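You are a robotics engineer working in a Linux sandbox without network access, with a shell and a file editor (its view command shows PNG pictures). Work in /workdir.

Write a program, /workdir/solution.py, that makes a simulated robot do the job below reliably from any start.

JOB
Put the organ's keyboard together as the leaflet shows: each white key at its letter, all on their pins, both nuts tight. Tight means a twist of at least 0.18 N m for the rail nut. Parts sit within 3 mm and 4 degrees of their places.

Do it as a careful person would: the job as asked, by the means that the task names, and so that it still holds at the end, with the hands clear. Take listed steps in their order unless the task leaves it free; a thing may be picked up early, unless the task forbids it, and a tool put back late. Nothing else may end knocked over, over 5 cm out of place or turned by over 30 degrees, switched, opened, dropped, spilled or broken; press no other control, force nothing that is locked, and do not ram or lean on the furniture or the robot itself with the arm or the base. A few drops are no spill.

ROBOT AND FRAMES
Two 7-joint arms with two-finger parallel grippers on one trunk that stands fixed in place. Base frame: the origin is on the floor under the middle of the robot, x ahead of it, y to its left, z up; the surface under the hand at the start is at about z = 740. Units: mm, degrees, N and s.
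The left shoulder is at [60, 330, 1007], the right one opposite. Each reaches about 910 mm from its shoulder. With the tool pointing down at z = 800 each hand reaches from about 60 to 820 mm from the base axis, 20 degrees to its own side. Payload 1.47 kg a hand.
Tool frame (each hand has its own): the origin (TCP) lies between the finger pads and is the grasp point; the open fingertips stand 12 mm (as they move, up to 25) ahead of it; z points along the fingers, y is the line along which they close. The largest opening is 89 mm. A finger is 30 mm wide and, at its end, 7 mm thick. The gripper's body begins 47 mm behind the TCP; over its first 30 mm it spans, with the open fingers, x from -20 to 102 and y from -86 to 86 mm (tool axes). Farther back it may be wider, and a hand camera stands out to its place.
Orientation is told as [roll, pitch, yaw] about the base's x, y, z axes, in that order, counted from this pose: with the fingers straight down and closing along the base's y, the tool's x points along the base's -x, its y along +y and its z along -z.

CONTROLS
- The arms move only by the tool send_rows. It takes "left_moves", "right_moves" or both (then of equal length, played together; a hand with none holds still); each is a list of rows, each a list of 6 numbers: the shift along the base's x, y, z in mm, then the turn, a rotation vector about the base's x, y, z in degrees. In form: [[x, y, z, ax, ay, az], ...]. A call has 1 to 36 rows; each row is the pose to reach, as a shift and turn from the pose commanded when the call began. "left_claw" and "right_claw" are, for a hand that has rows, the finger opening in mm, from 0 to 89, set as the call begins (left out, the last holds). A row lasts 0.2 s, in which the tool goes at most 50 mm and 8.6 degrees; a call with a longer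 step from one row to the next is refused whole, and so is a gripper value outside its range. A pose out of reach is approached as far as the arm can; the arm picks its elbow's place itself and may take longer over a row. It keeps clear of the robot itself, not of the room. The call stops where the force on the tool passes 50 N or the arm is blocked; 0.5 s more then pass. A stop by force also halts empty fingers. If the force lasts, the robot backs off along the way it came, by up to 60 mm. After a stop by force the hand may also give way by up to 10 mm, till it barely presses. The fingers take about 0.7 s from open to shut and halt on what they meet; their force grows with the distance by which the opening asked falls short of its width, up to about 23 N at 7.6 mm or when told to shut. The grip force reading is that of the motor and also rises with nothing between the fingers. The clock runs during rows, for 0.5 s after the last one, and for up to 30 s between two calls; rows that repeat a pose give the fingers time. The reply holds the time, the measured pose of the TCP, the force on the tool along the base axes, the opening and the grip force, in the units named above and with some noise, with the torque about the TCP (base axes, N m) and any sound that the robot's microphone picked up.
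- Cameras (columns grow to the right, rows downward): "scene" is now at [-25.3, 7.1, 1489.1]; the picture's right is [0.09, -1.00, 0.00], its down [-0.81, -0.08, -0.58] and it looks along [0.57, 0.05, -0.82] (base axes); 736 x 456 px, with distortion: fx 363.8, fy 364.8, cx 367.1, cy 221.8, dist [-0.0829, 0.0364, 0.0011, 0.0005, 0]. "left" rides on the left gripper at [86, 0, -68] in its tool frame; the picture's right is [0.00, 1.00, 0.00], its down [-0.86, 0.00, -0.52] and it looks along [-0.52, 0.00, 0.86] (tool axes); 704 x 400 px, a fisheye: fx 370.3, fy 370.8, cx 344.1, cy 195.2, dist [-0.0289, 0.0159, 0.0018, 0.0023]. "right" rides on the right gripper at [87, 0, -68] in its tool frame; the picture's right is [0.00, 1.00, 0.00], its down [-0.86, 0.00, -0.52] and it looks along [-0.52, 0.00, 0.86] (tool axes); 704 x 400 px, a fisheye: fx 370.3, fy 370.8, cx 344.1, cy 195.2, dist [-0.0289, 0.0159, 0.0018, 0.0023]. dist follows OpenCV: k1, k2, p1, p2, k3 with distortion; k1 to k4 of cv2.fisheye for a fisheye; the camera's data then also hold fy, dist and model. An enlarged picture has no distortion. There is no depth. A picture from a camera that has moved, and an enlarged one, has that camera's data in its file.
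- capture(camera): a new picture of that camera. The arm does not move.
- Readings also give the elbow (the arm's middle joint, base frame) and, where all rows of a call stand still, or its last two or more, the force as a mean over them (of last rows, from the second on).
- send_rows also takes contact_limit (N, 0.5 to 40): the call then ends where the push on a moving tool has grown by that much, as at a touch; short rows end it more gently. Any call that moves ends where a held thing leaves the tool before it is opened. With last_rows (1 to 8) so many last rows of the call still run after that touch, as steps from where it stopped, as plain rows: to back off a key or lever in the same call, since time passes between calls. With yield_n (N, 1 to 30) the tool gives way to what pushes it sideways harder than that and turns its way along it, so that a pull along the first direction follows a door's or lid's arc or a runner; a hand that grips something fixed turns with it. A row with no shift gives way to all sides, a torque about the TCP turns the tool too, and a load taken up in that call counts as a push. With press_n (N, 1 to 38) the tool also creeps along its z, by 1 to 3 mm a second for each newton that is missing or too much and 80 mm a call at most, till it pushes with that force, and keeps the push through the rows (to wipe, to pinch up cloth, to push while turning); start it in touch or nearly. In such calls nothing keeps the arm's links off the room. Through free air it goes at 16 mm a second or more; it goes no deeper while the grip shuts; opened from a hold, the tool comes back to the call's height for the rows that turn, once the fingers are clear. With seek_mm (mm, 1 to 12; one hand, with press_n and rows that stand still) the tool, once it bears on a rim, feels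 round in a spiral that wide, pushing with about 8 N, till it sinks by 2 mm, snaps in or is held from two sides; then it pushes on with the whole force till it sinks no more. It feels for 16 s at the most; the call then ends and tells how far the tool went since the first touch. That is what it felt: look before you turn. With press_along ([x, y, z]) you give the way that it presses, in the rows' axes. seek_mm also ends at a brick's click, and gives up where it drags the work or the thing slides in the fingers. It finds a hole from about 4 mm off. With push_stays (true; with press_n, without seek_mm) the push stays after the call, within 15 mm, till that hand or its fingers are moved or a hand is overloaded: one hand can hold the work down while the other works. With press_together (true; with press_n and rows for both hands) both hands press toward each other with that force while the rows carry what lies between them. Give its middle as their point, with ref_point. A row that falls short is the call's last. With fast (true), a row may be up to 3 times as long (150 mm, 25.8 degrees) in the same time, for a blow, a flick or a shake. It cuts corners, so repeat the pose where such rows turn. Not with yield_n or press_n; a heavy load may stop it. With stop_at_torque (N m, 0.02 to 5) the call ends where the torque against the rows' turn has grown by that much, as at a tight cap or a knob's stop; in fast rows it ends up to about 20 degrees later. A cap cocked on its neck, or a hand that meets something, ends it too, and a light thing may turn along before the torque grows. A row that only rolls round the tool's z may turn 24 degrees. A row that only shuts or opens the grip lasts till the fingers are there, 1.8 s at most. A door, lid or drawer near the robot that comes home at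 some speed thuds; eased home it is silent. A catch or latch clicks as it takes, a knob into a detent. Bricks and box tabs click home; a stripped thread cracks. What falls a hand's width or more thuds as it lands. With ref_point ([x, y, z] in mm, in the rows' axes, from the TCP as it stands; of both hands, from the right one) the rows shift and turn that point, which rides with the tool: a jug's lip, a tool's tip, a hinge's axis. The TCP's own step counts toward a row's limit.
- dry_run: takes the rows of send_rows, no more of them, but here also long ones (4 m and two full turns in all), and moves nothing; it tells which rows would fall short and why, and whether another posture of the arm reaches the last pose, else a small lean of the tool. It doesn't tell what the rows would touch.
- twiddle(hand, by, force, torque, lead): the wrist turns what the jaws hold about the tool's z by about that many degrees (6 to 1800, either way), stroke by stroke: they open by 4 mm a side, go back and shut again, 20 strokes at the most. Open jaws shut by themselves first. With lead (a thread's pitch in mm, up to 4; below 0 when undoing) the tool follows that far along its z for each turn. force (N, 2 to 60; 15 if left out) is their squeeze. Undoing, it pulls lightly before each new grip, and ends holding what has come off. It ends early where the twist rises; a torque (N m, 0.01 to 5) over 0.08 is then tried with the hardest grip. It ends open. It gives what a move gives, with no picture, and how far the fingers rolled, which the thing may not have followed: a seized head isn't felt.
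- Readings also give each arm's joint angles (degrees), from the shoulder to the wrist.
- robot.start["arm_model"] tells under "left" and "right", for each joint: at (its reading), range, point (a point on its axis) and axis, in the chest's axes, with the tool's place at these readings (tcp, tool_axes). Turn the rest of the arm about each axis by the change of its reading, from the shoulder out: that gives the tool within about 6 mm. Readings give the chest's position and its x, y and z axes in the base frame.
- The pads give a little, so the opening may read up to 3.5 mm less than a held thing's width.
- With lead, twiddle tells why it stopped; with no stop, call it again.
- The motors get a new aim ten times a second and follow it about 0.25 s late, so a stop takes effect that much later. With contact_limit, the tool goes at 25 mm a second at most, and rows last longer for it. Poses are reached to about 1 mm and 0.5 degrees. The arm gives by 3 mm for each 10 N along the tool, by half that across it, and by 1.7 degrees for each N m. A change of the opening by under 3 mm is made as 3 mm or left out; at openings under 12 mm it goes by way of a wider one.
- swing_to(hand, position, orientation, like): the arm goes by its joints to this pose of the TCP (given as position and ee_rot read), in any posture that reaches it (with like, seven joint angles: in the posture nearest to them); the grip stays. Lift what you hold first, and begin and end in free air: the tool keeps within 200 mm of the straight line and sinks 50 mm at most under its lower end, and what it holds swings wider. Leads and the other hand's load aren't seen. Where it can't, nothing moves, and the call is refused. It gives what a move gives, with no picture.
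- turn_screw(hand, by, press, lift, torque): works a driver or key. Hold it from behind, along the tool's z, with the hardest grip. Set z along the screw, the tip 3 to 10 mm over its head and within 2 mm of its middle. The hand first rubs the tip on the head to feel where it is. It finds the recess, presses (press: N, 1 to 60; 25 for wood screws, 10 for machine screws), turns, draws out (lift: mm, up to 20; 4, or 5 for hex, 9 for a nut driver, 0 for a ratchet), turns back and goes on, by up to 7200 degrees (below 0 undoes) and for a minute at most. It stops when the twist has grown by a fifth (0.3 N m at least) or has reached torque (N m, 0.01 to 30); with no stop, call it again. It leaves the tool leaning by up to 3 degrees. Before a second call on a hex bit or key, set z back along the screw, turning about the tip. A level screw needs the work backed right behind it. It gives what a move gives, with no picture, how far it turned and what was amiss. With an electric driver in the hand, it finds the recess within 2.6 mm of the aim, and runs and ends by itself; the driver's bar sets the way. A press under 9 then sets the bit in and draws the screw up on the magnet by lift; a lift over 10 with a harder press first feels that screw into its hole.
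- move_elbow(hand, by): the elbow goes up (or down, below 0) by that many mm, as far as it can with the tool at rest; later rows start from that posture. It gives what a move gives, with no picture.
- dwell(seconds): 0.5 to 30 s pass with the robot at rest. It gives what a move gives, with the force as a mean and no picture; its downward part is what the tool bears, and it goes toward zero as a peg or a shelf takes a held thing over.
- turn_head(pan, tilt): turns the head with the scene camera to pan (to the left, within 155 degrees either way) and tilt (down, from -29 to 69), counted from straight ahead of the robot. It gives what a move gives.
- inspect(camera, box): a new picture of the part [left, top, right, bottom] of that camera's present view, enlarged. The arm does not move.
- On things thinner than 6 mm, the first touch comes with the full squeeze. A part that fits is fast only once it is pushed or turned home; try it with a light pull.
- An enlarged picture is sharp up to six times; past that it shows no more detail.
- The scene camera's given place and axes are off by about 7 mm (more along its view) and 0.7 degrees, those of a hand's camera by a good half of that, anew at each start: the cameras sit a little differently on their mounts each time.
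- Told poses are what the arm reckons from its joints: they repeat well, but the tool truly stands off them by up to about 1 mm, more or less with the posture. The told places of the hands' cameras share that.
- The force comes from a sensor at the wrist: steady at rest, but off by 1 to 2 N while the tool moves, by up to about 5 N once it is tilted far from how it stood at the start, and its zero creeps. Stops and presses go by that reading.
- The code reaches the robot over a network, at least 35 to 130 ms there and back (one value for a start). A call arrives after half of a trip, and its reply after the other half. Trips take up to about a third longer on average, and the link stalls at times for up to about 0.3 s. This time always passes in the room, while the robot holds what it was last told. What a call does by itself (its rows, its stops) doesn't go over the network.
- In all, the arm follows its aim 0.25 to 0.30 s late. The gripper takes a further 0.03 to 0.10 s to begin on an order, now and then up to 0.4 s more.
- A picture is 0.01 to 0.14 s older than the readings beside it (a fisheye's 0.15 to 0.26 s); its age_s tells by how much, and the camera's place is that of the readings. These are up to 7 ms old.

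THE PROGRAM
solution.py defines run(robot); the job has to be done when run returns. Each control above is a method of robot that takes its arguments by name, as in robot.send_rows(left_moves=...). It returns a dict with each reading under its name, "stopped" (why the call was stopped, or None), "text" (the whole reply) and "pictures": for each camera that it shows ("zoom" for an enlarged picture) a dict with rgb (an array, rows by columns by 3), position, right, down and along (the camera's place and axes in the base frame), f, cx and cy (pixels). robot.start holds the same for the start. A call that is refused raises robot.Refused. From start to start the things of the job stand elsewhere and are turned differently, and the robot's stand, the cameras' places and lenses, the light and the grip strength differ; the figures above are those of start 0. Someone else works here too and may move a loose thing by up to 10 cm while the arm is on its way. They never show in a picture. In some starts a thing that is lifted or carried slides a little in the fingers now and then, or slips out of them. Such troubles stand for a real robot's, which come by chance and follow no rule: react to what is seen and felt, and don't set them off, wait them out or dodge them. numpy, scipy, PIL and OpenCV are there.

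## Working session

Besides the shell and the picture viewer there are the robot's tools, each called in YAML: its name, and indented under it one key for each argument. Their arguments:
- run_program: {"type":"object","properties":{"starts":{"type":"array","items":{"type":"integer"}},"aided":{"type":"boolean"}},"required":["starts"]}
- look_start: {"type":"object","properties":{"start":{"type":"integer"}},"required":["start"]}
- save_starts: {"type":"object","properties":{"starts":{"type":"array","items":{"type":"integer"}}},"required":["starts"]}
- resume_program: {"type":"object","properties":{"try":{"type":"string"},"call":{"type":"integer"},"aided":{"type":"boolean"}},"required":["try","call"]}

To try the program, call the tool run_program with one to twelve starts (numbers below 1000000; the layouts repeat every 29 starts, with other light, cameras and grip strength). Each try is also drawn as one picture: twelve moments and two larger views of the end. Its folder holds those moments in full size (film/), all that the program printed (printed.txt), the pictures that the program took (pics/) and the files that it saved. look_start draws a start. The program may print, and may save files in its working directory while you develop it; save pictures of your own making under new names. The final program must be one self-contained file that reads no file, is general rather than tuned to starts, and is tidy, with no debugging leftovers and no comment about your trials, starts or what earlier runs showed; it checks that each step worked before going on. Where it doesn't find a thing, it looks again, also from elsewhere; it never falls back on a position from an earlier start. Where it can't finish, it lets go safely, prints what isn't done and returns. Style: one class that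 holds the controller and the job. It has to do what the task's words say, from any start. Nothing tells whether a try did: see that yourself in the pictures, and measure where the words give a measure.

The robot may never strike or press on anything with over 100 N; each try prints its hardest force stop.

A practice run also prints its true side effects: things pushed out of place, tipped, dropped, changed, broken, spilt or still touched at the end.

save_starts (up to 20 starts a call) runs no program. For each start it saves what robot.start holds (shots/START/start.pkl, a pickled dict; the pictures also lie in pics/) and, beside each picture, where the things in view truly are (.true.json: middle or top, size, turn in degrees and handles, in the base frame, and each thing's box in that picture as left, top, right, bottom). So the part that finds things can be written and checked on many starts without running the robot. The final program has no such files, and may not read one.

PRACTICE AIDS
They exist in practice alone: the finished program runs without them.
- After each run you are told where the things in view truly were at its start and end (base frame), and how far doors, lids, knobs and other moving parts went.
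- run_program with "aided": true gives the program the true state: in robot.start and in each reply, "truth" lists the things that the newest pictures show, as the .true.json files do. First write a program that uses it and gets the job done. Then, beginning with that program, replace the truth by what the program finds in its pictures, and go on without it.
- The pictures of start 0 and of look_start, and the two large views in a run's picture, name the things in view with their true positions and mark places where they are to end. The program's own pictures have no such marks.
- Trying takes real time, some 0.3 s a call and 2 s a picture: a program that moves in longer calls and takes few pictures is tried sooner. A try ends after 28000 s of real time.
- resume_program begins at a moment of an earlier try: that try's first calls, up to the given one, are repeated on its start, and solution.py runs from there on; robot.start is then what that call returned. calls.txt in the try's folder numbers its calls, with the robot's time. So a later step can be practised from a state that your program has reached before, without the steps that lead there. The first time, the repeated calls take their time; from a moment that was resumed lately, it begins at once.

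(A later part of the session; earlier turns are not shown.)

```bash
cd /workdir; cat src/a_* src/b_*
```

```text
"""Assembles the organ's keyboard: white keys, black keys, front strip, rail and two nuts.

The head camera finds the parts, the hand cameras measure them by fitting edge models to the
pictures, and every part is checked on its seat before the next one is fetched.
Poses are 4 x 4 matrices; units are mm, degrees, N and N m.
"""
import bisect
import contextlib
import functools
import itertools
from collections import Counter
from types import SimpleNamespace as Record

import cv2
import numpy as np
from scipy import ndimage, optimize
from scipy.spatial import ConvexHull, KDTree
from scipy.spatial.transform import Rotation

Trouble = RuntimeError


# ---------------------------------------------------------------- geometry

def frame(shift=(0, 0, 0), turn=(0, 0, 0)):
    pose = np.eye(4)
    pose[:3, :3] = Rotation.from_rotvec(turn, degrees=True).as_matrix()
    pose[:3, 3] = shift
    return pose


def flat(x=0.0, y=0.0, z=0.0, yaw=0.0):
    return frame((x, y, z), (0, 0, yaw))


def from_axes(position, x_axis, y_axis, z_axis):
    u, _, vt = np.linalg.svd(np.array([x_axis, y_axis, z_axis], float).T)
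    pose = frame(position)
    pose[:3, :3] = u @ vt
    return pose


def inverse(pose):
    return np.linalg.inv(pose)


def carry(pose, points):
    return np.asarray(points, float) @ pose[:3, :3].T + pose[:3, 3]


def shifted(pose, shift):
    return frame(shift) @ pose


def raised(pose, height):
    return shifted(pose, (0, 0, height))


def turn_of(pose):
    return Rotation.from_matrix(pose[:3, :3]).as_rotvec(degrees=True)


def yaw_of(pose):
    return np.degrees(np.arctan2(pose[1, 0], pose[0, 0]))


def step_between(start, end):
    """Shift and rotation vector from start to end, in the base's axes."""
    return np.r_[end[:3, 3] - start[:3, 3], turn_of(end @ inverse(start))]


def apart(first, second):
    step = step_between(first, second)
    return np.linalg.norm(step[:3]), np.linalg.norm(step[3:])


def nudged(pose, change, pivot):
    """The pose after a small shift and a turn about pivot, all in its own axes."""
    return pose @ frame(pivot + change[:3], change[3:]) @ frame(-pivot)


def rolled(pose, angle, pivot):
    return nudged(pose, np.array([0, 0, 0, angle, 0, 0]), pivot)


def unit(vector):
    return vector / np.linalg.norm(vector, axis=-1, keepdims=True)


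def span(low, high, step):
    return np.linspace(low, high, int(np.ceil((high - low) / step)) + 1)


def around(reach, step):
    return span(-reach, reach, step)


# ---------------------------------------------------------------- models

def ring(outline, z):
    return np.c_[np.array(outline, float), np.full(len(outline), z)]


def rectangle(x0, x1, y0, y1):
    return [(x0, y0), (x1, y0), (x1, y1), (x0, y1)]


def polygon(x, y, radius, sides=12):
    angles = (np.arange(sides) + 0.5) * 2 * np.pi / sides
    return np.c_[x + radius * np.cos(angles), y + radius * np.sin(angles)]


def loop(points):
    return list(zip(points, np.roll(points, -1, axis=0)))


def prism(outline, z0, z1):
    low, high = ring(outline, z0), ring(outline, z1)
    return loop(low) + loop(high) + list(zip(low, high))


def block(x0, x1, y0, y1, z0, z1):
    return np.r_[ring(rectangle(x0, x1, y0, y1), z0), ring(rectangle(x0, x1, y0, y1), z1)]


def skin(low, high, spacing):
    """Points all over a box, each with the outward direction of its face."""
    rows = []
    for axis, side in itertools.product(range(3), (-1, 1)):
        ranges = [span(a, b, spacing) for a, b in zip(low, high)]
        ranges[axis] = [(low if side < 0 else high)[axis]]
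        rows += [(*point, *side * np.eye(3)[axis]) for point in itertools.product(*ranges)]
    return np.array(rows)


def upward(points):
    return np.c_[points, np.tile((0, 0, 1), (len(points), 1))]


def make_shape(edges, solids, spacing=4.0):
    """Edge points to fit, convex solids that hide things, and boxes and skin points that collide."""
    points, directions = [np.zeros((0, 3))], [np.zeros((0, 3))]
    for start, end in edges:
        length = np.linalg.norm(end - start)
        if length > 1:
            count = max(1, round(1.6 * np.sqrt(length)))
            points.append(np.linspace(start, end, count + 2)[1:-1])
            directions.append(np.tile((end - start) / length, (count, 1)))
    low = np.array([solid.min(0) for solid in solids])
    high = np.array([solid.max(0) for solid in solids])
    return Record(points=np.concatenate(points), directions=np.concatenate(directions),
                  solids=solids, planes=[ConvexHull(solid).equations for solid in solids],
                  centres=(low + high) / 2, halves=(high - low) / 2, corners=np.concatenate(solids),
                  middle=(low.min(0) + high.max(0)) / 2, size=high.max(0) - low.min(0),
                  skin=np.concatenate([skin(a, b, spacing) for a, b in zip(low, high)]))


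def top_side(shape, pose):
    """Points on those faces of a thing that look up."""
    return carry(pose, shape.skin[shape.skin[:, 3:] @ pose[2, :3] > 0.3, :3])


def distances(points, shape, pose):
    """How far points are from the boxes round a thing's solids."""
    outside = np.maximum(abs(carry(inverse(pose), points)[:, None] - shape.centres) - shape.halves, 0)
    return np.sqrt(np.einsum('ijk,ijk->ij', outside, outside).min(1))


def white_key(head_middle, tail):
    """Origin under the rear hole, x from head to tail; tail is half the tail's width."""
    right, left = head_middle - 11.25, head_middle + 11.25
    outline = np.array([(-161, right), (-111.7, right), (-111.7, -tail), (10, -tail),
                        (10, tail), (-111.7, tail), (-111.7, left), (-161, left)])
    wood = ring([(-26.5, -tail), (10, -tail), (10, tail), (-26.5, tail)], 17.7)
    edges = (loop(ring(np.minimum(outline, (-26.5, 99)), 18.4)) + loop(ring(outline, 0))
             + list(zip(ring(outline, 0), ring(outline, 17.7))) + list(zip(wood, wood[1:]))
             + loop(ring(rectangle(-2.4, 2.4, -2, 2), 17.7)))
    return make_shape(edges, [block(-161, -111.7, right, left, 0, 18.4),
                              block(-161, -26.5, -tail, tail, 0, 18.4),
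                              block(-30, 10, -tail, tail, 0, 17.7)])


def black_key():
    foot, top = ring(rectangle(-110.2, -27.8, -5.3, 5.3), 17.8), ring(rectangle(-106, -28, -4.95, 4.95), 28.9)
    edges = (prism(rectangle(-110, 9.8, -5.87, 5.87), 0, 17.8) + loop(top) + list(zip(foot, top))
             + loop(ring(rectangle(-2.5, 2.5, -2.2, 2.2), 17.8)))
    return make_shape(edges, [block(-110, 9.8, -5.87, 5.87, 0, 17.8), np.r_[foot, top]])


def rail():
    edges = prism(rectangle(-126, 126, -8.8, 8.8), 0, 11.7)
    for x in (-112.3, 112.3):
        edges += loop(ring(polygon(x, 0, 4.1), 11.7))
    return make_shape(edges, [block(-126, 126, -8.8, 8.8, 0, 11.7)])


def strip():
    return make_shape(prism(rectangle(-110, 110, -5, 5), 0, 22), [block(-110, 110, -5, 5, 0, 22)])


def nut():
    knob, collar, hole = (polygon(0, 0, radius) for radius in (12.7, 7.5, 3.1))
    edges = [edge for outline, z in ((knob, 5), (knob, 16), (hole, 16), (collar, 0), (hole, 0))
             for edge in loop(ring(outline, z))]
    shape = make_shape(edges, [np.r_[ring(knob, 5), ring(knob, 16)], np.r_[ring(collar, 0), ring(collar, 5)]])
    shape.skin = shape.skin[np.hypot(*shape.skin[:, :2].T) < 13.5]
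    return shape


def bed():
    """Origin at table level under the middle of the rear pins, x away from the player."""
    edges = prism(rectangle(-183.6, 29.4, -127.6, 127.6), 0, 12)
    solids = [block(-183.6, 29.4, -127.6, 127.6, 0, 12), block(-91, -68, -149, 149, 0, 7)]
    for x0, x1 in ((-156, -76), (-14.5, 14)):
        edges += loop(ring(rectangle(x0, x1, -96, 96), FELT))
        solids.append(block(x0, x1, -96, 96, 12, FELT))
    front_post = [(-181.8, 98.5), (-174.6, 98.5), (-174.6, 110.7), (-163.3, 110.7),
                  (-163.3, 98.5), (-156.2, 98.5), (-156.2, 125.8), (-181.8, 125.8)]
    for side in (1, -1):
        edges += prism(np.multiply(front_post, (1, side)), 12, 34.4)
        edges += prism(np.multiply(rectangle(-31.7, 15.7, 98.7, 125.7), (1, side)), 12, POST_TOP)
        solids += [solid * (1, side, 1) for solid in (
            block(-181.8, -174.6, 98.5, 125.8, 12, 34.4), block(-163.3, -156.2, 98.5, 125.8, 12, 34.4),
            block(-181.8, -156.2, 110.7, 125.8, 12, 34.4), block(-31.7, 15.7, 98.7, 125.7, 12, POST_TOP),
            block(STUD_X - 3, STUD_X + 3, STUD_Y - 3, STUD_Y + 3, POST_TOP, STUD_TOP))]
    shape = make_shape(edges, solids, spacing=6)
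    pins = [ring([(x, y) for y in around(87, 4)], z) for x, z in ((0, PIN_TOP), (-90, 32), (-128, 32))]
    studs = [(STUD_X, y, z) for y in (-STUD_Y, STUD_Y) for z in span(POST_TOP, STUD_TOP, 5)]
    shape.skin = np.r_[shape.skin, upward(np.concatenate([*pins, studs]))]
    return shape


def leaflet():
    """Origin in the middle of its foot; it leans back along x."""
    face = np.array([(0, -210, 0), (0, 210, 0), (148, 210, 258), (148, -210, 258)], float)
    shape = make_shape(loop(face), [np.r_[face, face + (3, 0, 0)]], spacing=500)
    shape.skin = upward([(148 * u, y, 258 * u) for u in span(0, 1, 0.035) for y in around(210, 10)])
    return shape


def tips_ahead(opening):
    """How far the fingertips stand ahead of the TCP."""
    return np.sqrt(60 ** 2 - (opening / 2 - 7.5) ** 2) - 34.9


@functools.lru_cache(maxsize=None)
def gripper(opening):
    tip, pad = tips_ahead(opening), opening / 2
    finger = [block(-15, 15, pad, pad + 7.5, tip - 9, tip), block(-15, 15, pad, pad + 13, tip - 25, tip - 9),
              block(-15, 15, pad, pad + 26, tip - 45, tip - 25), block(-20, 20, pad, pad + 45, -77, -20)]
    body = [block(-30, 30, -60, 60, -200, -47), block(65, 108, -22, 22, -105, -47),
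            block(-65, -30, -22, 22, -122, -78), block(-50, 50, -50, 50, -300, -120)]
    shape = make_shape([], finger + [solid * (1, -1, 1) for solid in finger] + body, spacing=12)
    shape.planes = shape.planes[:9]
    return shape


TABLE = 740.0
FELT, PIN_TOP, POST_TOP, RAIL_TOP, THREAD_TOP, STUD_TOP = 21.5, 46.5, 41.6, 53.3, 60.0, 73.5
STUD_X, STUD_Y = -15.9, 111.9
BED, LEAFLET = bed(), leaflet()

# White keys by letter: y of the rear pin and half the tail's width. The shape tells the letter.
WHITE_KEYS = {'C': (86.78, 6.73), 'D': (58.75, 6.73), 'E': (30.72, 6.73), 'F': (16.85, 6.15),
              'G': (-10.04, 6.15), 'A': (-36.95, 6.15), 'B': (-63.85, 6.15), 'wide C': (-82.25, 11.25)}
BLACK_PINS = (72.76, 44.74, 3.4, -23.5, -50.4)
PLAIN_BARS = ('strip', 'rail')

# Each kind of part: its shape, and where along it the fingers may take it, the steadiest place first.
KINDS = {name: Record(shape=white_key(82.25 - 23.5 * place - pin, tail),
                      holds=(-80, -68, -92, -55, -42, -25, -8, -140))
         for place, (name, (pin, tail)) in enumerate(WHITE_KEYS.items())}
KINDS.update(
    black=Record(shape=black_key(), holds=(-60, -72, -46, -88, -98, -8, 2)),
    strip=Record(shape=strip(), holds=(0, 25, -25, 50, -50, 75, -75, 95, -95)),
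    rail=Record(shape=rail(), holds=(0, 25, -25, 50, -50, 75, -75, 105, -105)),
    nut=Record(shape=nut(), holds=(0,)))


# ---------------------------------------------------------------- the arms

SHOULDERS = {'left': np.array([60, 330, 1007.0]), 'right': np.array([60, -330, 1007.0])}
OTHER = {'left': 'right', 'right': 'left'}
DOWN = np.diag([-1.0, 1.0, -1.0, 1.0])
HAND_CAMERA = from_axes((86, 0, -68), (0, 1, 0), (-0.8565, 0, -0.516), (-0.516, 0, 0.8565))
MOST_STRETCH, MOST_TWIST = 646, 166


def arm_plane(hand, position, pointing):
    """The outward direction across the tool, and how far the arm is stretched."""
    wrist = position - 247 * pointing - SHOULDERS[hand]
    along = wrist @ pointing
    across = wrist - along * pointing
    return unit(across), np.hypot(along, np.linalg.norm(across) - 76)


def twist_of(hand, tool):
    """The last joint's share of a tool pose: 0 with the camera outward."""
    outward, _ = arm_plane(hand, tool[:3, 3], tool[:3, 2])
    return np.degrees(np.arctan2(np.cross(outward, tool[:3, 0]) @ tool[:3, 2], outward @ tool[:3, 0]))


def stretch_of(hand, tool):
    return arm_plane(hand, tool[:3, 3], tool[:3, 2])[1]


def bend_of(hand, tool):
    """How far the wrist is from straight, where it turns wildly. A backward bend lies beyond that and counts as 0."""
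    outward, stretch = arm_plane(hand, tool[:3, 3], tool[:3, 2])
    x, y, z = unit(tool[:3, 3] - 247 * tool[:3, 2] - 76 * outward - SHOULDERS[hand])
    slope = np.arccos(min(1, (351 ** 2 + stretch ** 2 - 298 ** 2) / (2 * 351 * stretch))) - np.arcsin(z)
    forearm = flat(yaw=np.degrees(np.arctan2(y, x))) @ frame(turn=(0, np.degrees(slope) + 12.7, 0))
    along, aside, up = tool[:3, 2] @ forearm[:3, :3]
    return np.degrees(np.arctan2(np.hypot(aside, min(up, 0)), along))


def reaches(hand, tool, spare=6):
    return stretch_of(hand, tool) < MOST_STRETCH - spare and abs(twist_of(hand, tool)) < MOST_TWIST - spare


def tool_pose(hand, position, pointing, twist):
    outward, _ = arm_plane(hand, position, pointing)
    x_axis = Rotation.from_rotvec(pointing * twist, degrees=True).apply(outward)
    return from_axes(position, x_axis, np.cross(pointing, x_axis), pointing)


def resting(hand):
    return tool_pose(hand, SHOULDERS[hand] + (200, 0, 230), DOWN[:3, 2], 0)


def glide(hand, start, end, stride=40.0):
    """Poses along a straight way, turning the wrist through the middle of its range."""
    twists = twist_of(hand, start), twist_of(hand, end)
    count = max(1, int(np.ceil(apart(start, end)[0] / stride)))
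    while True:
        poses = [start]
        for u in np.arange(1, count) / count:
            blend = start * (1 - u) + end * u
            poses.append(tool_pose(hand, blend[:3, 3], unit(blend[:3, 2]), np.interp(u, (0, 1), twists)))
        poses.append(end)
        widest = max(apart(a, b)[1] for a, b in zip(poses, poses[1:]))
        if widest < 8:
            return poses[1:]
        count = max(count + 1, int(count * widest / 8))
```

```bash
cd /workdir; cat src/c_* src/d_finding.py
```

```text
# ---------------------------------------------------------------- fitting models to pictures

def make_view(picture, hands=()):
    """An undistorted picture, its camera, and the grippers that may be in it as (shape, pose)."""
    return Record(rgb=np.asarray(picture['rgb'], np.float32), f=picture['f'], hands=hands,
                  centre=np.array([picture['cx'], picture['cy']]),
                  pose=from_axes(picture['position'], picture['right'], picture['down'], picture['along']))


def stitch(views, f):
    """One picture from several that were taken from one place; later ones lie on top."""
    whole = views[0]
    size = np.ceil(np.array(whole.rgb.shape[1::-1]) * f / whole.f).astype(int)
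    result = Record(rgb=np.zeros((size[1], size[0], 3), np.float32), f=f, hands=whole.hands,
                    centre=whole.centre * f / whole.f, pose=whole.pose)
    for view in views:
        warp = np.c_[np.eye(2) * f / view.f, result.centre - view.centre * f / view.f]
        inside = np.pad(np.ones(np.subtract(view.rgb.shape[:2], 6), np.uint8), 3)
        covered = cv2.warpAffine(inside, warp, size, flags=cv2.INTER_NEAREST) > 0
        result.rgb[covered] = cv2.warpAffine(view.rgb, warp, size, flags=cv2.INTER_CUBIC)[covered]
    result.rgb.clip(0, 255, out=result.rgb)
    return result


def to_pixels(view, in_camera):
    return view.f * in_camera[..., :2] / np.maximum(in_camera[..., 2:], 1) + view.centre


def project(view, points):
    return to_pixels(view, carry(inverse(view.pose), points))


def on_level(view, pixels, z):
    rays = np.c_[(np.asarray(pixels, float) - view.centre) / view.f, np.ones(len(pixels))] @ view.pose[:3, :3].T
    return view.pose[:3, 3] + rays * (z - view.pose[2, 3]) / np.minimum(rays[:, 2:], -1e-3)


def sample(image, pixels):
    pixels = pixels.astype(np.float32)
    return cv2.remap(image, pixels[..., 0], pixels[..., 1], cv2.INTER_LINEAR, borderMode=cv2.BORDER_REPLICATE)


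def in_picture(view, pixels, border=0):
    return ((pixels >= border) & (pixels < np.subtract(view.rgb.shape[1::-1], border + 1))).all(-1)


def hidden(view, points, things):
    """Which points lie behind the solids of the things, given as (shape, pose)."""
    covered = np.zeros(len(points), bool)
    for shape, pose in things:
        back = inverse(pose)
        local, eye = carry(back, points), carry(back, view.pose[:3, 3])
        for planes in shape.planes:
            depth = local @ planes[:, :3].T + planes[:, 3] + 0.15
            slope = (eye - local) @ planes[:, :3].T
            cut = -depth / np.where(abs(slope) < 1e-9, 1e-9, slope)
            enter, leave = np.where(slope < 0, cut, 0).max(1), np.where(slope >= 0, cut, 1).min(1)
            covered |= np.maximum(enter, 0) < np.minimum(leave, 1)
    return covered


def visible_edges(view, shape, pose, blockers):
    points = carry(pose, shape.points)
    seen = in_picture(view, project(view, points), 4) & (carry(inverse(view.pose), points)[:, 2] > 20)
    seen[seen] = ~hidden(view, points[seen], [(shape, pose), *view.hands, *blockers])
    return shape.points[seen], shape.directions[seen]


def edge_normals(view, to_camera, points, directions):
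    pixels = to_pixels(view, carry(to_camera, points))
    tangents = unit(to_pixels(view, carry(to_camera, points + 0.1 * directions)) - pixels + 1e-12)
    return pixels, tangents, tangents[:, ::-1] * (1, -1)


def edge_maps(rgb, blur):
    """How edge-like each pixel is, for eight directions of the edge's normal."""
    smooth = cv2.GaussianBlur(rgb, (0, 0), 1)
    light = smooth.mean(2) + 25
    dx, dy = (cv2.Sobel(smooth, -1, *order, scale=1 / 8) for order in ((1, 0), (0, 1)))
    xx, xy, yy = (dx * dx).sum(2), (dx * dy).sum(2), (dy * dy).sum(2)
    strength = np.sqrt(xx + yy) / light
    strength = strength ** 2 / (strength ** 2 + 0.07 ** 2)
    angle = np.arctan2(2 * xy, xx - yy) / 2
    return np.array([cv2.GaussianBlur(strength * np.cos(angle - k * np.pi / 8) ** 12, (0, 0), blur)
                     for k in range(8)], np.float32)


def search(views, shape, pose, blockers, offsets):
    """The pose whose edges match best among all combinations of six lists of offsets."""
    shifts = np.array(list(itertools.product(*offsets[:3])), float)
    turns = np.array(list(itertools.product(*offsets[3:])), float)
    stride = max([np.diff(values[:2])[0] for values in offsets[:3] if len(values) > 1] + [1])
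    scores = np.zeros((len(turns), len(shifts)))
    for view in views:
        points, directions = visible_edges(view, shape, pose, blockers)
        if len(points) < 8:
            continue
        every = slice(None, None, max(1, len(points) // 130))
        points, directions = points[every], directions[every]
        to_camera = inverse(view.pose) @ pose
        normals = edge_normals(view, to_camera, points, directions)[2]
        bins = np.rint(np.arctan2(normals[:, 1], normals[:, 0]) * 8 / np.pi).astype(int) % 8
        moved = (shifts @ to_camera[:3, :3].T).astype(np.float32)[:, None]
        turned = [carry(nudged(to_camera, np.r_[0, 0, 0, turn], shape.middle), points) for turn in turns]
        pixels = np.array([to_pixels(view, moved + each) for each in turned], np.float32)
        pixels = np.rint(pixels).clip(0, np.subtract(view.rgb.shape[1::-1], 1)).astype(np.int32)
        (left, top), (right, bottom) = pixels.min((0, 1, 2)), pixels.max((0, 1, 2))
        scale = view.f / np.linalg.norm(carry(to_camera, points.mean(0)))
        maps = edge_maps(view.rgb[top:bottom + 1, left:right + 1], max(1.0, 0.5 * stride * scale))
        scores += maps[bins, pixels[..., 1] - top, pixels[..., 0] - left].mean(2)
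    if not scores.any():
        return pose
    turn, shift = np.unravel_index(scores.argmax(), scores.shape)
    return nudged(pose, np.r_[shifts[shift], turns[turn]], shape.middle)


def nearest_edges(view, pixels, tangents, normals, reach):
    """Sub-pixel distance along each normal to a picture edge, and that edge's weight."""
    steps = np.arange(-reach - 2, reach + 2.1, 0.5)
    across = pixels[:, None] + steps[:, None] * normals[:, None]
    profile = np.mean([sample(view.rgb, across + k * tangents[:, None]) for k in range(-2, 3)], axis=0)
    slope = 2 * np.linalg.norm(ndimage.gaussian_filter1d(profile, 1.4, axis=1, order=1), axis=2)
    contrast = slope / (ndimage.gaussian_filter1d(profile.mean(2), 3, axis=1) + 30)
    peaks = (slope >= np.roll(slope, 1, 1)) & (slope > np.roll(slope, -1, 1)) & (abs(steps) <= reach)
    merit = np.where(peaks & (contrast > 0.025), np.sqrt(contrast) * np.exp(-(steps / reach) ** 2), 0)
    row, best = np.arange(len(pixels)), merit.argmax(1).clip(1, len(steps) - 2)
    before, peak, after = (slope[row, best + k] for k in (-1, 0, 1))
    distance = steps[best] + 0.25 * ((before - after) / np.minimum(before - 2 * peak + after, -1e-6)).clip(-1, 1)
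    return distance, np.minimum(contrast[row, best] / 0.1, 1) * (merit.max(1) > 0)


def edge_errors(view, shape, pose, points, directions, reach):
    """For model edge points: the distance to the picture's edge, its weight, and how the pose changes it."""
    to_camera = inverse(view.pose) @ pose
    pixels, tangents, normals = edge_normals(view, to_camera, points, directions)
    local = carry(to_camera, points)
    pull = np.c_[normals, -(normals * local[:, :2]).sum(1) / local[:, 2]] * view.f / local[:, 2:]
    pull = pull @ to_camera[:3, :3]
    jacobian = np.c_[pull, np.radians(np.cross(points - shape.middle, pull))]
    return *nearest_edges(view, pixels, tangents, normals, reach), jacobian


def fit(views, shape, pose, blockers, leeway, reaches=(6, 4, 3, 2, 2), expected=None):
    """Refines a pose on the pictures' edges. Leeway is its likely error from the expected pose.

    Returns the pose, the share of the visible model edges that the pictures bear out,
    and how many edge points were visible.
    """
    expected = pose if expected is None else expected
    stiffness = np.diag(1 / np.square(leeway))
    for index, reach in enumerate((*reaches, 2)):
        if index in (0, len(reaches) - 1):
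            edges = [(view, *visible_edges(view, shape, pose, blockers)) for view in views]
        errors = [edge_errors(view, shape, pose, points, directions, reach)
                  for view, points, directions in edges if len(points) >= 8]
        if not errors:
            return Record(pose=pose, support=0.0, seen=0)
        distance, weight, jacobian = (np.concatenate(column) for column in zip(*errors))
        if index == len(reaches):
            return Record(pose=pose, support=np.mean(weight * np.exp(-(distance / 0.9) ** 2)), seen=len(weight))
        weight = weight / (1 + (distance / (0.25 * reach)) ** 2) / 1.5
        drift = inverse(pose) @ expected
        drift = np.r_[carry(drift, shape.middle) - shape.middle, turn_of(drift)]
        change = np.linalg.solve(stiffness + jacobian.T @ (jacobian * weight[:, None]),
                                 stiffness @ drift + jacobian.T @ (weight * distance))
        pose = nudged(pose, change, shape.middle)


# ---------------------------------------------------------------- finding things on the table

CELL = 3.0
GRID = np.stack(np.meshgrid(np.arange(150, 1250, CELL), np.arange(-900, 1000, CELL), indexing='ij'), -1)
PART_LEVEL = TABLE + 16
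ON_TABLE = (8, 8, 1.5, 0.4, 0.4, 5)
STILL = (0,)


def top_view(view, z):
    points = np.dstack([GRID, np.full(GRID.shape[:2], z)])
    pixels = project(view, points)
    return sample(cv2.GaussianBlur(view.rgb, (0, 0), 1), pixels), in_picture(view, pixels)


def cells(points):
    """Column and row of points in a top view."""
    return np.rint((np.asarray(points)[..., :2] - GRID[0, 0]) / CELL)[..., ::-1].astype(np.int32)


def blobs(mask, opening):
    """The connected pieces of a mask that are at least opening cells wide, largest first."""
    mask = cv2.morphologyEx(mask.astype(np.uint8), cv2.MORPH_OPEN, np.ones((opening, opening), np.uint8))
    count, labels, stats, _ = cv2.connectedComponentsWithStats(mask)
    return (labels == label for label in sorted(range(1, count), key=lambda label: -stats[label, 4]))


def shadow_of(view, things, z, margin):
    """The cells of a top view at height z that the things cover in the picture."""
    mask = np.zeros(GRID.shape[:2], np.uint8)
    for shape, pose in things:
        for solid in shape.solids:
            local = carry(inverse(view.pose) @ pose, solid)
            ahead, houses_camera = local[local[:, 2] > 10], np.linalg.norm(local.mean(0)) < 30
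            if len(ahead) and not houses_camera:
                corners = on_level(view, to_pixels(view, ahead), z).clip(-5000, 5000)
                cv2.fillConvexPoly(mask, cv2.convexHull(cells(corners)), 1)
    return cv2.dilate(mask, np.ones((2 * margin + 1,) * 2, np.uint8)) > 0


def tones(rgb, seen):
    """Lightness and warmth as logarithms against the blue table top nearby, and where that top is."""
    logs = np.log(rgb + 8)
    light, warmth = logs.mean(2), logs[..., 0] - logs[..., 2]
    bare = seen & (warmth < min(-0.05, 0.4 * np.percentile(warmth[seen], 10)))
    if bare.sum() < 100:
        raise Trouble('the table top is not in view')
    bare &= abs(light - np.median(light[bare])) < 0.9
    weight = cv2.blur(bare.astype(np.float32), (51, 51)) + 1e-3
    light, warmth = (tone - (cv2.blur(tone * bare, (51, 51)) + 1e-3 * np.median(tone[bare])) / weight
                     for tone in (light, warmth))
    return light, warmth, bare


def find_table(view):
    """The table top's lowest and highest x and y."""
    top = GRID[next(blobs(tones(*top_view(view, TABLE))[2], 5))]
    return np.percentile(top, 0.3, axis=0), np.percentile(top, 99.7, axis=0)


def find_bed(view):
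    rgb, seen = top_view(view, TABLE + FELT)
    red = seen & (rgb[..., 0] > 2.2 * rgb[..., 1]) & (rgb[..., 0] > 50)
    red = cv2.morphologyEx(red.astype(np.uint8), cv2.MORPH_CLOSE, np.ones((5, 5), np.uint8))
    for felt in itertools.islice(blobs(red, 7), 6):
        (x, y), sides, angle = cv2.minAreaRect(GRID[felt].astype(np.float32))
        if abs(max(sides) - 190) < 30 and abs(min(sides) - 78) < 25:
            pose = flat(x, y, TABLE, (angle + 45) % 90 - 45) @ flat(116)
            offsets = around(9, 1.5), around(9, 1.5), around(12, 4), STILL, STILL, around(3, 1)
            found = fit([view], BED, search([view], BED, pose, [], offsets), [], (10, 10, 10, 1, 1, 2))
            if found.support > 0.3:
                return found.pose
    raise Trouble('the organ is not in view')


def find_leaflet(view, bed_pose):
    rgb, seen = top_view(view, TABLE)
    light, warmth, _ = tones(rgb, seen)
    behind = (GRID[..., 0] > bed_pose[0, 3] - 80) & (abs(GRID[..., 1] - bed_pose[1, 3]) < 480)
    paper = (seen & behind & (light > 0.5) & (warmth < 0.9)).astype(np.uint8)
    paper = ndimage.binary_fill_holes(cv2.morphologyEx(paper, cv2.MORPH_CLOSE, np.ones((3, 3), np.uint8)))
    blank = Record(**{**vars(view), 'rgb': cv2.morphologyEx(view.rgb, cv2.MORPH_CLOSE, np.ones((9, 9), np.uint8))})
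    for sheet in itertools.islice(blobs(paper, 9), 2):
        points = GRID[sheet]
        left, right = (points[np.argmax(points @ (-1, side))] for side in (0.7, -0.7))
        pose = flat(*(left + right) / 2, TABLE, np.degrees(np.arctan2(right[0] - left[0], left[1] - right[1])))
        if abs(np.linalg.norm(left - right) - LEAFLET.size[1]) < 70:
            offsets = around(24, 3), around(24, 3), STILL, STILL, STILL, around(6, 1)
            pose = search([blank], LEAFLET, pose, [(BED, bed_pose)], offsets)
            return fit([blank], LEAFLET, pose, [(BED, bed_pose)], (10, 10, 3, 0.5, 2, 3)).pose
    raise Trouble('the leaflet is not in view')


def best_bar(evidence, length, width):
    """Where and how turned a bar covers most evidence: share, x, y, yaw."""
    best, half = (0, 0, 0, 0), int(length / 2 / CELL) + 2
    evidence = cv2.GaussianBlur(evidence.astype(np.float32), (0, 0), 1)
    for yaw in range(0, 180, 5) if length > 2 * width else STILL:
        along, across = np.tensordot(flat(yaw=-yaw)[:2, :2], np.mgrid[-half:half + 1, -half:half + 1] * CELL, 1)
        kernel = ((abs(along) <= length / 2) & (abs(across) <= width / 2)).astype(np.float32)
        _, share, _, (column, row) = cv2.minMaxLoc(cv2.filter2D(evidence, -1, kernel / kernel.sum()))
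        best = max(best, (share, *GRID[row, column], yaw))
    return best


def match(view, names, middle, blockers, reach, leeway=ON_TABLE):
    """Fits each of the named kinds round a pose of their middle; best first."""
    along, across, swing = reach
    offsets = around(along, 1.5), around(across, 1.5), STILL, STILL, STILL, around(swing, 1.5)
    fits = []
    for name in names:
        shape = KINDS[name].shape
        pose = search([view], shape, middle @ frame(-shape.middle * (1, 1, 0)), blockers, offsets)
        found = fit([view], shape, pose, blockers, leeway)
        found.name = name
        fits.append(found)
    return sorted(fits, key=lambda found: -found.support)


def middle_of(name, pose):
    return pose @ frame(KINDS[name].shape.middle * (1, 1, 0))


def centre_of(part):
    return carry(part.pose, KINDS[part.name].shape.middle)


def stands_on_table(pose):
    return pose[2, 2] > 0.998 and abs(pose[2, 3] - TABLE) < 4


def near_each_other(part, other):
    return distances(top_side(KINDS[part.name].shape, part.pose)[::7], KINDS[other.name].shape, other.pose).min() < 40


def solids_of(parts):
    return [(KINDS[part.name].shape, part.pose) for part in parts]


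def find_alike(view, names, count, evidence, blockers):
    """Up to count parts of kinds that look alike, tried where the evidence for them is strongest."""
    length = min(KINDS[name].shape.size[0] for name in names)
    width = 20 if length < 50 else 11
    evidence, found = evidence.copy(), []
    for _ in range(2 * count + 3):
        share, x, y, yaw = best_bar(evidence, length, width)
        if share < (0.3 if len(found) < count else 0.8):
            break
        guesses = [flat(x, y, TABLE, yaw + turn) for turn in ((0, 180) if 100 < length < 200 else STILL)]
        reach = (30, 18, 4.5) if length > 200 else (15, 13.5, 6)
        best = max((match(view, names, guess, blockers + solids_of(found), reach)[0] for guess in guesses),
                   key=lambda each: each.support)
        covered = shadow_of(view, solids_of([best]), PART_LEVEL, 0)
        if best.support > 0.42 and covered.any() and evidence[covered].mean() > 0.25:
            found.append(best)
            evidence[shadow_of(view, solids_of([best]), PART_LEVEL, 2)] = 0
        else:
            ends = cells(carry(guesses[0], [(-length / 2, 0, 0), (length / 2, 0, 0)])).tolist()
            cv2.line(evidence, *ends, 0, int(width / CELL) + 3)
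    return sorted(found, key=lambda each: -each.support)[:count]


def ramp(tone, low, high):
    return np.clip((tone - low) / (high - low), 0, 1).astype(np.float32)


def table_top(view, things, table):
    """The top view's tones, how unlike the bare table each cell looks, and the cells that no known thing covers."""
    rgb, seen = top_view(view, PART_LEVEL)
    light, warmth, _ = tones(rgb, seen)
    inside = ((GRID > table[0] + 15) & (GRID < table[1] - 15)).all(2)
    return Record(light=light, warmth=warmth,
                  foreign=np.maximum(ramp(abs(light), 0.1, 0.5), ramp(abs(warmth), 0.08, 0.35)),
                  free=seen & inside & ~shadow_of(view, [*view.hands, *things], PART_LEVEL, 2))


def find_parts(view, wanted, things, table):
    """The parts of the names wanted that stand upright on the table, and points on whatever else stands about."""
    top = table_top(view, things, table)
    free, foreign = top.free, top.foreign
    brown = ramp(top.warmth, 0.35, 0.65) * ramp(top.light, 0.4, 0.1)
    looks = ((WHITE_KEYS, ramp(top.light, 0.25, 0.55)), (PLAIN_BARS, brown),
             (('black',), foreign * (1 - 0.6 * brown) * ramp(top.light, 0.3, 0.1)), (('nut',), foreign))
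    parts, bulky = [], np.zeros_like(free)
    for names, evidence in looks:
        if 'nut' in names:
            bulky = functools.reduce(np.logical_or, blobs(free & (foreign > 0.7), 16), bulky)
            free &= ~ndimage.binary_dilation(bulky, iterations=6)
        alike = [name for name in wanted if name in names]
        if alike:
            parts += find_alike(view, sorted(set(alike)), len(alike), evidence * free, things + solids_of(parts))
            free &= ~shadow_of(view, solids_of(parts), PART_LEVEL, 2)
    return parts, ring(GRID[::2, ::2][bulky[::2, ::2]], TABLE + 75)


def odd_patches(view, things, table):
    """Points on each patch of the table that is neither bare nor a known thing, the largest first."""
    top = table_top(view, things, table)
    return [ring(GRID[patch], PART_LEVEL) for patch in itertools.islice(blobs(top.free & (top.foreign > 0.6), 3), 12)]
```

```bash
cd /workdir; cat src/d_strays.py src/e_plan.py
```

```text
# ---------------------------------------------------------------- finding parts that lie anyhow

SCAN_REACH = 190


def relief(views, centre):
    """Points in space round a centre where the edges of several pictures fall together."""
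    size = 2 * SCAN_REACH
    corners = np.float32(rectangle(0, size, 0, size))
    origin = centre[:2] - SCAN_REACH
    levels = span(TABLE - 3, TABLE + 100, 1.5)
    logs = [np.log(cv2.GaussianBlur(view.rgb, (0, 0), 0.8) + 20) for view in views]
    scores = []
    for z in levels:
        details = []
        for view, log in zip(views, logs):
            warp = cv2.getPerspectiveTransform(np.float32(project(view, ring(corners + origin, z))), corners)
            level = cv2.warpPerspective(log, warp, (size, size), borderMode=cv2.BORDER_REPLICATE)
            detail = level - cv2.GaussianBlur(level, (0, 0), 1.6)
            details.append(detail / np.sqrt(cv2.blur(np.square(detail).sum(2), (5, 5)) + 0.015 ** 2)[..., None])
        scores.append(cv2.blur(np.square(np.mean(details, axis=0)).sum(2), (5, 5))[::2, ::2])
    scores = np.array(scores)
    peaks = (scores > 0.62) & (scores == ndimage.maximum_filter1d(scores, 15, axis=0))
    level, row, column = np.nonzero(peaks)
    points, scores = np.c_[origin + 2 * np.c_[column, row], levels[level]], scores[peaks]
    on_same_ray = (KDTree(pixels).query_ball_point(pixels, 2.5) for pixels in (project(view, points) for view in views))
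    rivals = np.max([[scores[each].max() for each in groups] for groups in on_same_ray], axis=0)
    return points[scores > rivals - 0.1]


def standing_out(points, known):
    """The points that are higher than the table and than all known points round them."""
    nearby = KDTree(known[:, :2]).query_ball_point(points[:, :2], 9)
    return points[points[:, 2] > [known[each, 2].max(initial=TABLE) + 4 for each in nearby]]


def rows_in(points):
    """The unbroken rows among points, the fullest first: a pose along each, and its length."""
    points = points[KDTree(points).query_ball_point(points, 8, return_length=True) > 7]
    random = np.random.default_rng(0)
    while len(points) >= 20:
        best = []
        for first, second in random.choice(points, (500, 2)):
            ahead = (points - first) @ unit(second - first + 1e-6)
            near = np.flatnonzero(np.square(points - first).sum(1) - ahead ** 2 < 17 ** 2)
            near = near[np.argsort(ahead[near])]
            best = max(best, *np.split(near, np.flatnonzero(np.diff(ahead[near]) > 30) + 1), key=len)
        if len(best) < 20:
            return
        row, points = points[best], np.delete(points, best, axis=0)
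        along = np.linalg.svd(row - row.mean(0), full_matrices=False)[2][0]
        low, high = np.percentile((row - row.mean(0)) @ along, (1, 99))
        across = unit(np.cross((0, 0, 1), along))
        yield from_axes(row.mean(0) + along * (low + high) / 2, along, across, np.cross(along, across)), high - low


def knots_in(points):
    """The clusters of a nut's size among points, the fullest first: a pose at each, and its length."""
    while len(points) and len(near := max(KDTree(points).query_ball_point(points, 20), key=len)) >= 8:
        yield frame(points[near].mean(0)), KINDS['nut'].shape.size[0]
        points = np.delete(points, near, axis=0)


def letter_shows(view, name, pose, blockers):
    """Whether a white key has its yellow letter on the side taken for its top; None if that cannot be seen."""
    if name not in WHITE_KEYS:
        return None
    head = KINDS[name].shape.centres[0][1]
    letter, plain = (carry(pose, ring(list(itertools.product(x + around(reach, 2), head + around(6, 2))), 18.5))
                     for x, reach in ((-142, 6), (-120, 3)))
    both = np.r_[letter, plain]
    if (unit(view.pose[:3, 3] - letter[0]) @ pose[:3, 2] < 0.3 or not in_picture(view, project(view, both)).all()
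            or hidden(view, both, [*view.hands, *blockers]).mean() > 0.1):
        return None
    colours = (np.log(sample(view.rgb, project(view, points)[None])[0] + 8) for points in (letter, plain))
    letter, plain = (np.percentile(colour[:, 1] - colour[:, 2], 70) for colour in colours)
    return bool(letter - plain > 0.15)


def plainest(name, pose):
    """The plainest of the poses that pictures cannot tell from this one."""
    middle = KINDS[name].shape.middle
    if name in PLAIN_BARS and pose[2, 2] < 0:
        pose = rolled(pose, 180, middle)
    if name == 'nut' and abs(pose[2, 2]) < 0.97:
        return pose @ flat(yaw=np.degrees(np.arctan2(pose[2, 1], pose[2, 0])))
    x, y, z = carry(pose, middle)
    if pose[2, 2] > 0.97 and (name == 'nut' or abs(pose[2, 0]) < 0.03) and z < TABLE + middle[2] + 3:
        return flat(x, y, TABLE, yaw_of(pose)) @ frame(-middle * (1, 1, 0))
    return pose


def agreement(views, shape, pose, blockers):
    """The support for a pose when each picture may be off by a little."""
    fits = [fit([view], shape, pose, blockers, np.repeat((0.5, 0.1), 3), (2, 2)) for view in views]
    return np.average([each.support for each in fits], weights=[each.seen + 1e-6 for each in fits])


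def refit(views, part, blockers):
    """Fits a part anew close to its last pose, whichever side is up."""
    shape, pose = KINDS[part.name].shape, part.pose
    for offsets in ((around(3, 1.5), around(4.5, 1.5), around(4.5, 1.5), STILL, STILL, STILL),
                    (around(8, 1), STILL, STILL, STILL, STILL, STILL)):
        pose = search(views, shape, pose, blockers, offsets)
    found = fit(views, shape, pose, blockers, (2, 2, 1, 1, 0.7, 2), (4, 3, 3, 2, 2), part.pose)
    return Record(name=part.name, pose=plainest(part.name, found.pose), seen=found.seen,
                  support=agreement(views, shape, found.pose, blockers))


def misgivings(views, name, pose, blockers):
    """How much speaks against a pose: it sinks into things or floats, lies askew, or shows no letter."""
    shape = KINDS[name].shape
    points = carry(pose, shape.skin[:, :3])
    core = carry(pose, shape.skin[:, :3] - 3 * shape.skin[:, 3:])
    supports = [thing for thing in blockers if thing[0] is not LEAFLET]
    sunk = np.any([distances(core, *thing) == 0 for thing in supports], axis=0).mean()
    clear = min(points[:, 2].min() - TABLE, *(distances(points, *thing).min() for thing in supports))
    doubt = 1.5 * sunk + 0.04 * max(0, -2.5 - clear) + 0.02 * max(0, clear - 11)
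    doubt += 0.02 * (2 - pose[2, 2] - abs(pose[2, 1:3]).max())
    shows = [letter_shows(view, name, pose, blockers) for view in views]
    return doubt + (-0.1 if True in shows else 0.3 if False in shows else 0)


def fit_anyhow(views, name, row, length, blockers):
    """Fits a part that lies along a row of this length with any side up."""
    shape = KINDS[name].shape
    least_seen = (1.3 if name == 'nut' else 0.5) * len(shape.points)
    if name == 'nut':
        turns = [flat(yaw=yaw) @ frame(turn=(0, tilt, 0))
                 for tilt in (0, 40, 90, 140, 180) for yaw in (range(0, 360, 30) if 0 < tilt < 180 else (0, 15))]
        steps = [(around(10.5, 1.5),) * 3 + (STILL,) * 3]
    else:
        even = name in PLAIN_BARS
        turns = [flat(yaw=yaw) @ frame(turn=(roll, 0, 0))
                 for yaw in (STILL if even else (0, 180)) for roll in range(0, 180 if even else 360, 30)]
        steps = [(STILL, around(10.5, 1.5), around(10.5, 1.5), STILL, around(4.5, 1.5), around(4.5, 1.5)),
                 (around(abs(shape.size[0] - length) / 2 + 12, 1), around(2, 1), around(2, 1), STILL, STILL, STILL)]

    def best_from(poses, count):
        fits = [fit(views, shape, pose, blockers, np.repeat((4, 8), 3), (4, 3, 3, 2, 2)) for pose in poses]
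        fits = sorted((each for each in fits if each.seen > least_seen), key=lambda each: -each.support)
        for each in fits[:count]:
            each.support = agreement(views, shape, each.pose, blockers) - misgivings(views, name, each.pose, blockers)
        return sorted(fits[:count], key=lambda each: -each.support)

    poses = [raised(row, -5) @ turn @ frame(-shape.middle) for turn in turns]
    for offsets in steps:
        poses = [search(views[:3], shape, pose, blockers, offsets) for pose in poses]
    fits = best_from(poses, 8)
    for found in [each for each in fits[:3] if each.support > max(0.2, fits[0].support - 0.15)]:
        sights = unit(np.mean([view.pose[:3, 3] for view in views], axis=0) - carry(found.pose, shape.middle))
        fits += best_from([shifted(found.pose, nearer * sights) for nearer in (-7, -3.5, 3.5, 7)]
                          + [rolled(found.pose, roll, shape.middle) for roll in (-15, 15)], 2)
    best = max(fits, key=lambda each: each.support, default=Record(pose=row, support=0))
    return Record(name=name, pose=plainest(name, best.pose), support=best.support)


def find_stray(views, names, points, things, table):
    """The part among the names that best explains points that stand out or a patch of odd colour; or None."""
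    known = np.concatenate([top_side(*thing) for thing in things])
    clouds = [(standing_out(points, known), 5), *((patch, 1) for patch in odd_patches(views[0], things, table)[:4])]
    trials = []
    for name, (cloud, count) in itertools.product(sorted(set(names)), clouds):
        size, rows = KINDS[name].shape.size[0], (knots_in if name == 'nut' else rows_in)(cloud)
        trials += [(length / size, name, row, length) for row, length in itertools.islice(rows, count)
                   if 0.35 * size < length < size + 32]
    best = None
    for share, name, row, length in sorted(trials, key=lambda trial: max(0, 0.85 - trial[0])):
        handicap = 0.5 * max(0, 0.8 - share)
        if best and (best.support > 0.9 - handicap or best.support > 0.72 and len(set(names)) == 1):
            break
        found = fit_anyhow(views, name, row, length, things)
        found.support -= handicap
        if found.support > max(best.support if best else 0, 0.53 if name == 'nut' else 0.48):
            best = found
    return best


# ---------------------------------------------------------------- grips and seats

LOOK_OPENING, LOOK_HEIGHT = 50, 70
NUT_OPENING = 34
PITCHES = (0, 8, -8, 16, -16, 25, -25, 35, -35, 45, -45, 55, -55)


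def side_frame(name, side):
    """Axes in a part's frame with z out of one of its sides, which are counted in quarter turns from its top."""
    return frame((0, 0, 10.5), (0, 90 * side, 0)) if name == 'nut' else frame(turn=(90 * side, 0, 0))


def sides_up(part):
    """The sides of a part that the fingers can come from, the most level first."""
    ups = [(part.pose @ side_frame(part.name, side))[2, 2] for side in range(4)]
    return [side for side in np.argsort(ups)[::-1].tolist() if ups[side] >= min(0.55, max(ups))]


def lying(name, side):
    """A part's pose on a level with one side up and its middle over the origin."""
    turned = inverse(side_frame(name, side))
    corners = carry(turned, KINDS[name].shape.corners)
    return shifted(turned, -corners.min(0) - np.ptp(corners, axis=0) * (0.5, 0.5, 0))


def lies_on_something(part):
    on_table = carry(lying(part.name, sides_up(part)[0]), KINDS[part.name].shape.middle)
    return centre_of(part)[2] > TABLE + on_table[2] + 5


def make_grip(name, side, hold, pitch, yaw):
    """Fingers across a part at hold, coming from one side and leaning by pitch along it; pose is the tool's."""
    facing, lean = side_frame(name, side) @ flat(hold, yaw=yaw), np.sin(np.radians(pitch))
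    solids = [carry(inverse(facing), solid) for solid in KINDS[name].shape.solids]
    corners = np.concatenate([each for each in solids if each[:, 0].min() < 14 and each[:, 0].max() > -14])
    flanks = corners[:, 1].min(), corners[:, 1].max()
    top = min(corners[abs(corners[:, 1] - flank) < 1, 2].max() for flank in flanks)
    depth = min((12 if side else 8) + 10 * abs(lean), top - corners[:, 2].min() - 2.5)
    anchor = (8 if name == 'nut' and side % 2 else 14) * lean
    width = flanks[1] - flanks[0]
    pose = (facing @ flat(0, np.mean(flanks), top - depth + (15 - abs(anchor)) * abs(lean))
            @ frame(turn=(0, pitch, 0)) @ DOWN @ frame((anchor, 0, -tips_ahead(width))))
    return Record(pose=pose, side=side, hold=hold, pitch=pitch, width=width,
                  cost=abs(pitch) + 0.2 * abs(hold - KINDS[name].holds[0]))


@functools.lru_cache(maxsize=None)
def grips_for(name, side):
    """All grips on one side of a kind of part, the steadiest first."""
    yaws = range(0, 360, 90 if name == 'nut' and side % 2 else 180)
    grips = [make_grip(name, side, *choice) for choice in itertools.product(KINDS[name].holds, PITCHES, yaws)]
    return sorted(grips, key=lambda grip: grip.cost)


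def spins_for(name, side, step=30):
    """The turns about the upright by which a grip stays the same grip."""
    return range(0, 180, step) if name == 'nut' and side % 2 == 0 else STILL


def drawn_back(tool, distance):
    """The pose as nearly above as the fingers can go while they stay on both sides of a part."""
    return shifted(tool, distance * unit((0, 0, 1) - tool[2, 1] * tool[:3, 1]))


def taking_over(giver, name, grip):
    """The other hand's grip on a toppled bar, a quarter turn nearer to its top than the giver's; or None.

    The two hands lean by 45 degrees, each from its own side, and both cameras point away from the robot.
    """
    facing = grip[:3, 1] * (1 if giver == 'left' else -1)
    side = max(range(4), key=lambda each: side_frame(name, each)[:3, 2] @ facing)
    for other in grips_for(name, side) if side != 2 and abs(grip[0, 2]) < 0.35 else ():
        stagger = other.pose[0, 3] - grip[0, 3]
        between_bodies = abs(stagger) + 70 * grip[0, 2] * np.sign(stagger)
        if other.pitch == 0 and other.pose[0, 0] * grip[0, 0] > 0 and min(abs(stagger), between_bodies) > 54:
            return other
    return None


@functools.lru_cache(maxsize=None)
def turnings(name, side):
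    """The hands and grips that get a toppled part a quarter turn nearer to upright.

    A bar is handed over; a nut is taken with the tool leaning one way and set down with it leaning the other.
    """
    def turns(hand, grip):
        if name == 'nut':
            return abs(grip.pitch) == 55 and (side == 2 or grip.pose[2, 2] < -0.5)
        return taking_over(hand, name, grip.pose) is not None

    return [Record(hand=hand, grip=grip, pose=None, cost=0)
            for grip, hand in itertools.product(grips_for(name, side), SHOULDERS) if turns(hand, grip)]


def seats_in_order():
    """The leaflet's steps: what goes where on the bed.

    A part is let down from entry above its seat, and may be let go once all of it is below engaged.
    Probes are the points on its top that a fingertip checks; bias keeps a key off its neighbour.
    """
    def seat(label, name, pose, entry, engaged, probes=(), turns=1, bias=flat()):
        return Record(label=label, name=name, entry=entry, engaged=engaged, bias=bias, part=None, done=False,
                      poses=[pose @ flat(yaw=360 * k / turns) for k in range(turns)],
                      probes=[pose @ frame(point) for point in probes])

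    seats = [seat(f'key {name}', name, flat(0, pin, FELT), 30, 16.5,
                  [(-140, KINDS[name].shape.centres[0][1], 18.4), (-45, 0, 18.4)],
                  bias=flat() if name == 'C' else flat(y=-0.4, yaw=0.25))
             for name, (pin, _) in WHITE_KEYS.items()]
    seats += [seat(f'black key {number}', 'black', flat(0, pin, FELT), 32, 16.5, [(-90, 0, 28.9), (-45, 0, 28.9)])
              for number, pin in enumerate(BLACK_PINS, 1)]
    seats += [seat('front strip', 'strip', flat(-168.95, 0, 12, 90), 33, 20, [(75, 4, 22), (-75, 4, 22)], 2),
              seat('hold-down rail', 'rail', flat(STUD_X, 0, POST_TOP, 90), 37, 23, [(75, 0, 11.7), (-75, 0, 11.7)], 2)]
    return seats + [seat(f'{side} nut', 'nut', flat(STUD_X, y, THREAD_TOP), 18.5, 8.5, turns=12)
                    for side, y in (('left', STUD_Y), ('right', -STUD_Y))]


def misplaced(name, pose, place):
    """How far each end of a part is from where it would be at a place."""
    shape = KINDS[name].shape
    ends = [(0, 0, 0), (0, 0, 16)] if name == 'nut' else shape.middle + np.outer((0.5, -0.5), (shape.size[0], 0, 0))
    return carry(pose, ends) - carry(place, ends)


def gap(shape, pose, room):
    """The free distance between a shape and the table, the walls and the room's points with their margins."""
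    corners = carry(pose, shape.corners)
    low, high = corners.min(0), corners.max(0)
    free = min(low[2] - TABLE, low[1] - room.walls[0][1], *(room.walls[1] - high[:2]), 30)
    near = room.points[((room.points[:, :3] > low - 40) & (room.points[:, :3] < high + 40)).all(1)]
    return (distances(near[:, :3], shape, pose) - near[:, 3]).min(initial=free)


def free_places(name, side, near, room):
    """Poses of a part with one side up on the bare table in front of the robot, the nearest first."""
    shape, pose = KINDS[name].shape, lying(name, side)
    half = carry(pose, shape.corners).max(0)[:2]
    for x, y in sorted(itertools.product(span(340, 620, 40), around(360, 40)), key=lambda at: np.hypot(*(at - near))):
        nearby = room.points[np.hypot(*(room.points[:, :2] - (x, y)).T) < half[0] + 50, :3]
        for yaw in range(0, 360, 30):
            place = flat(x, y, TABLE, yaw)
            if (carry(place @ pose, shape.corners)[:, 0].min() > room.walls[0][0] + 60
                    and not (abs(carry(inverse(place), nearby)[:, :2]) < half + 25).all(1).any()):
                yield place @ pose
```

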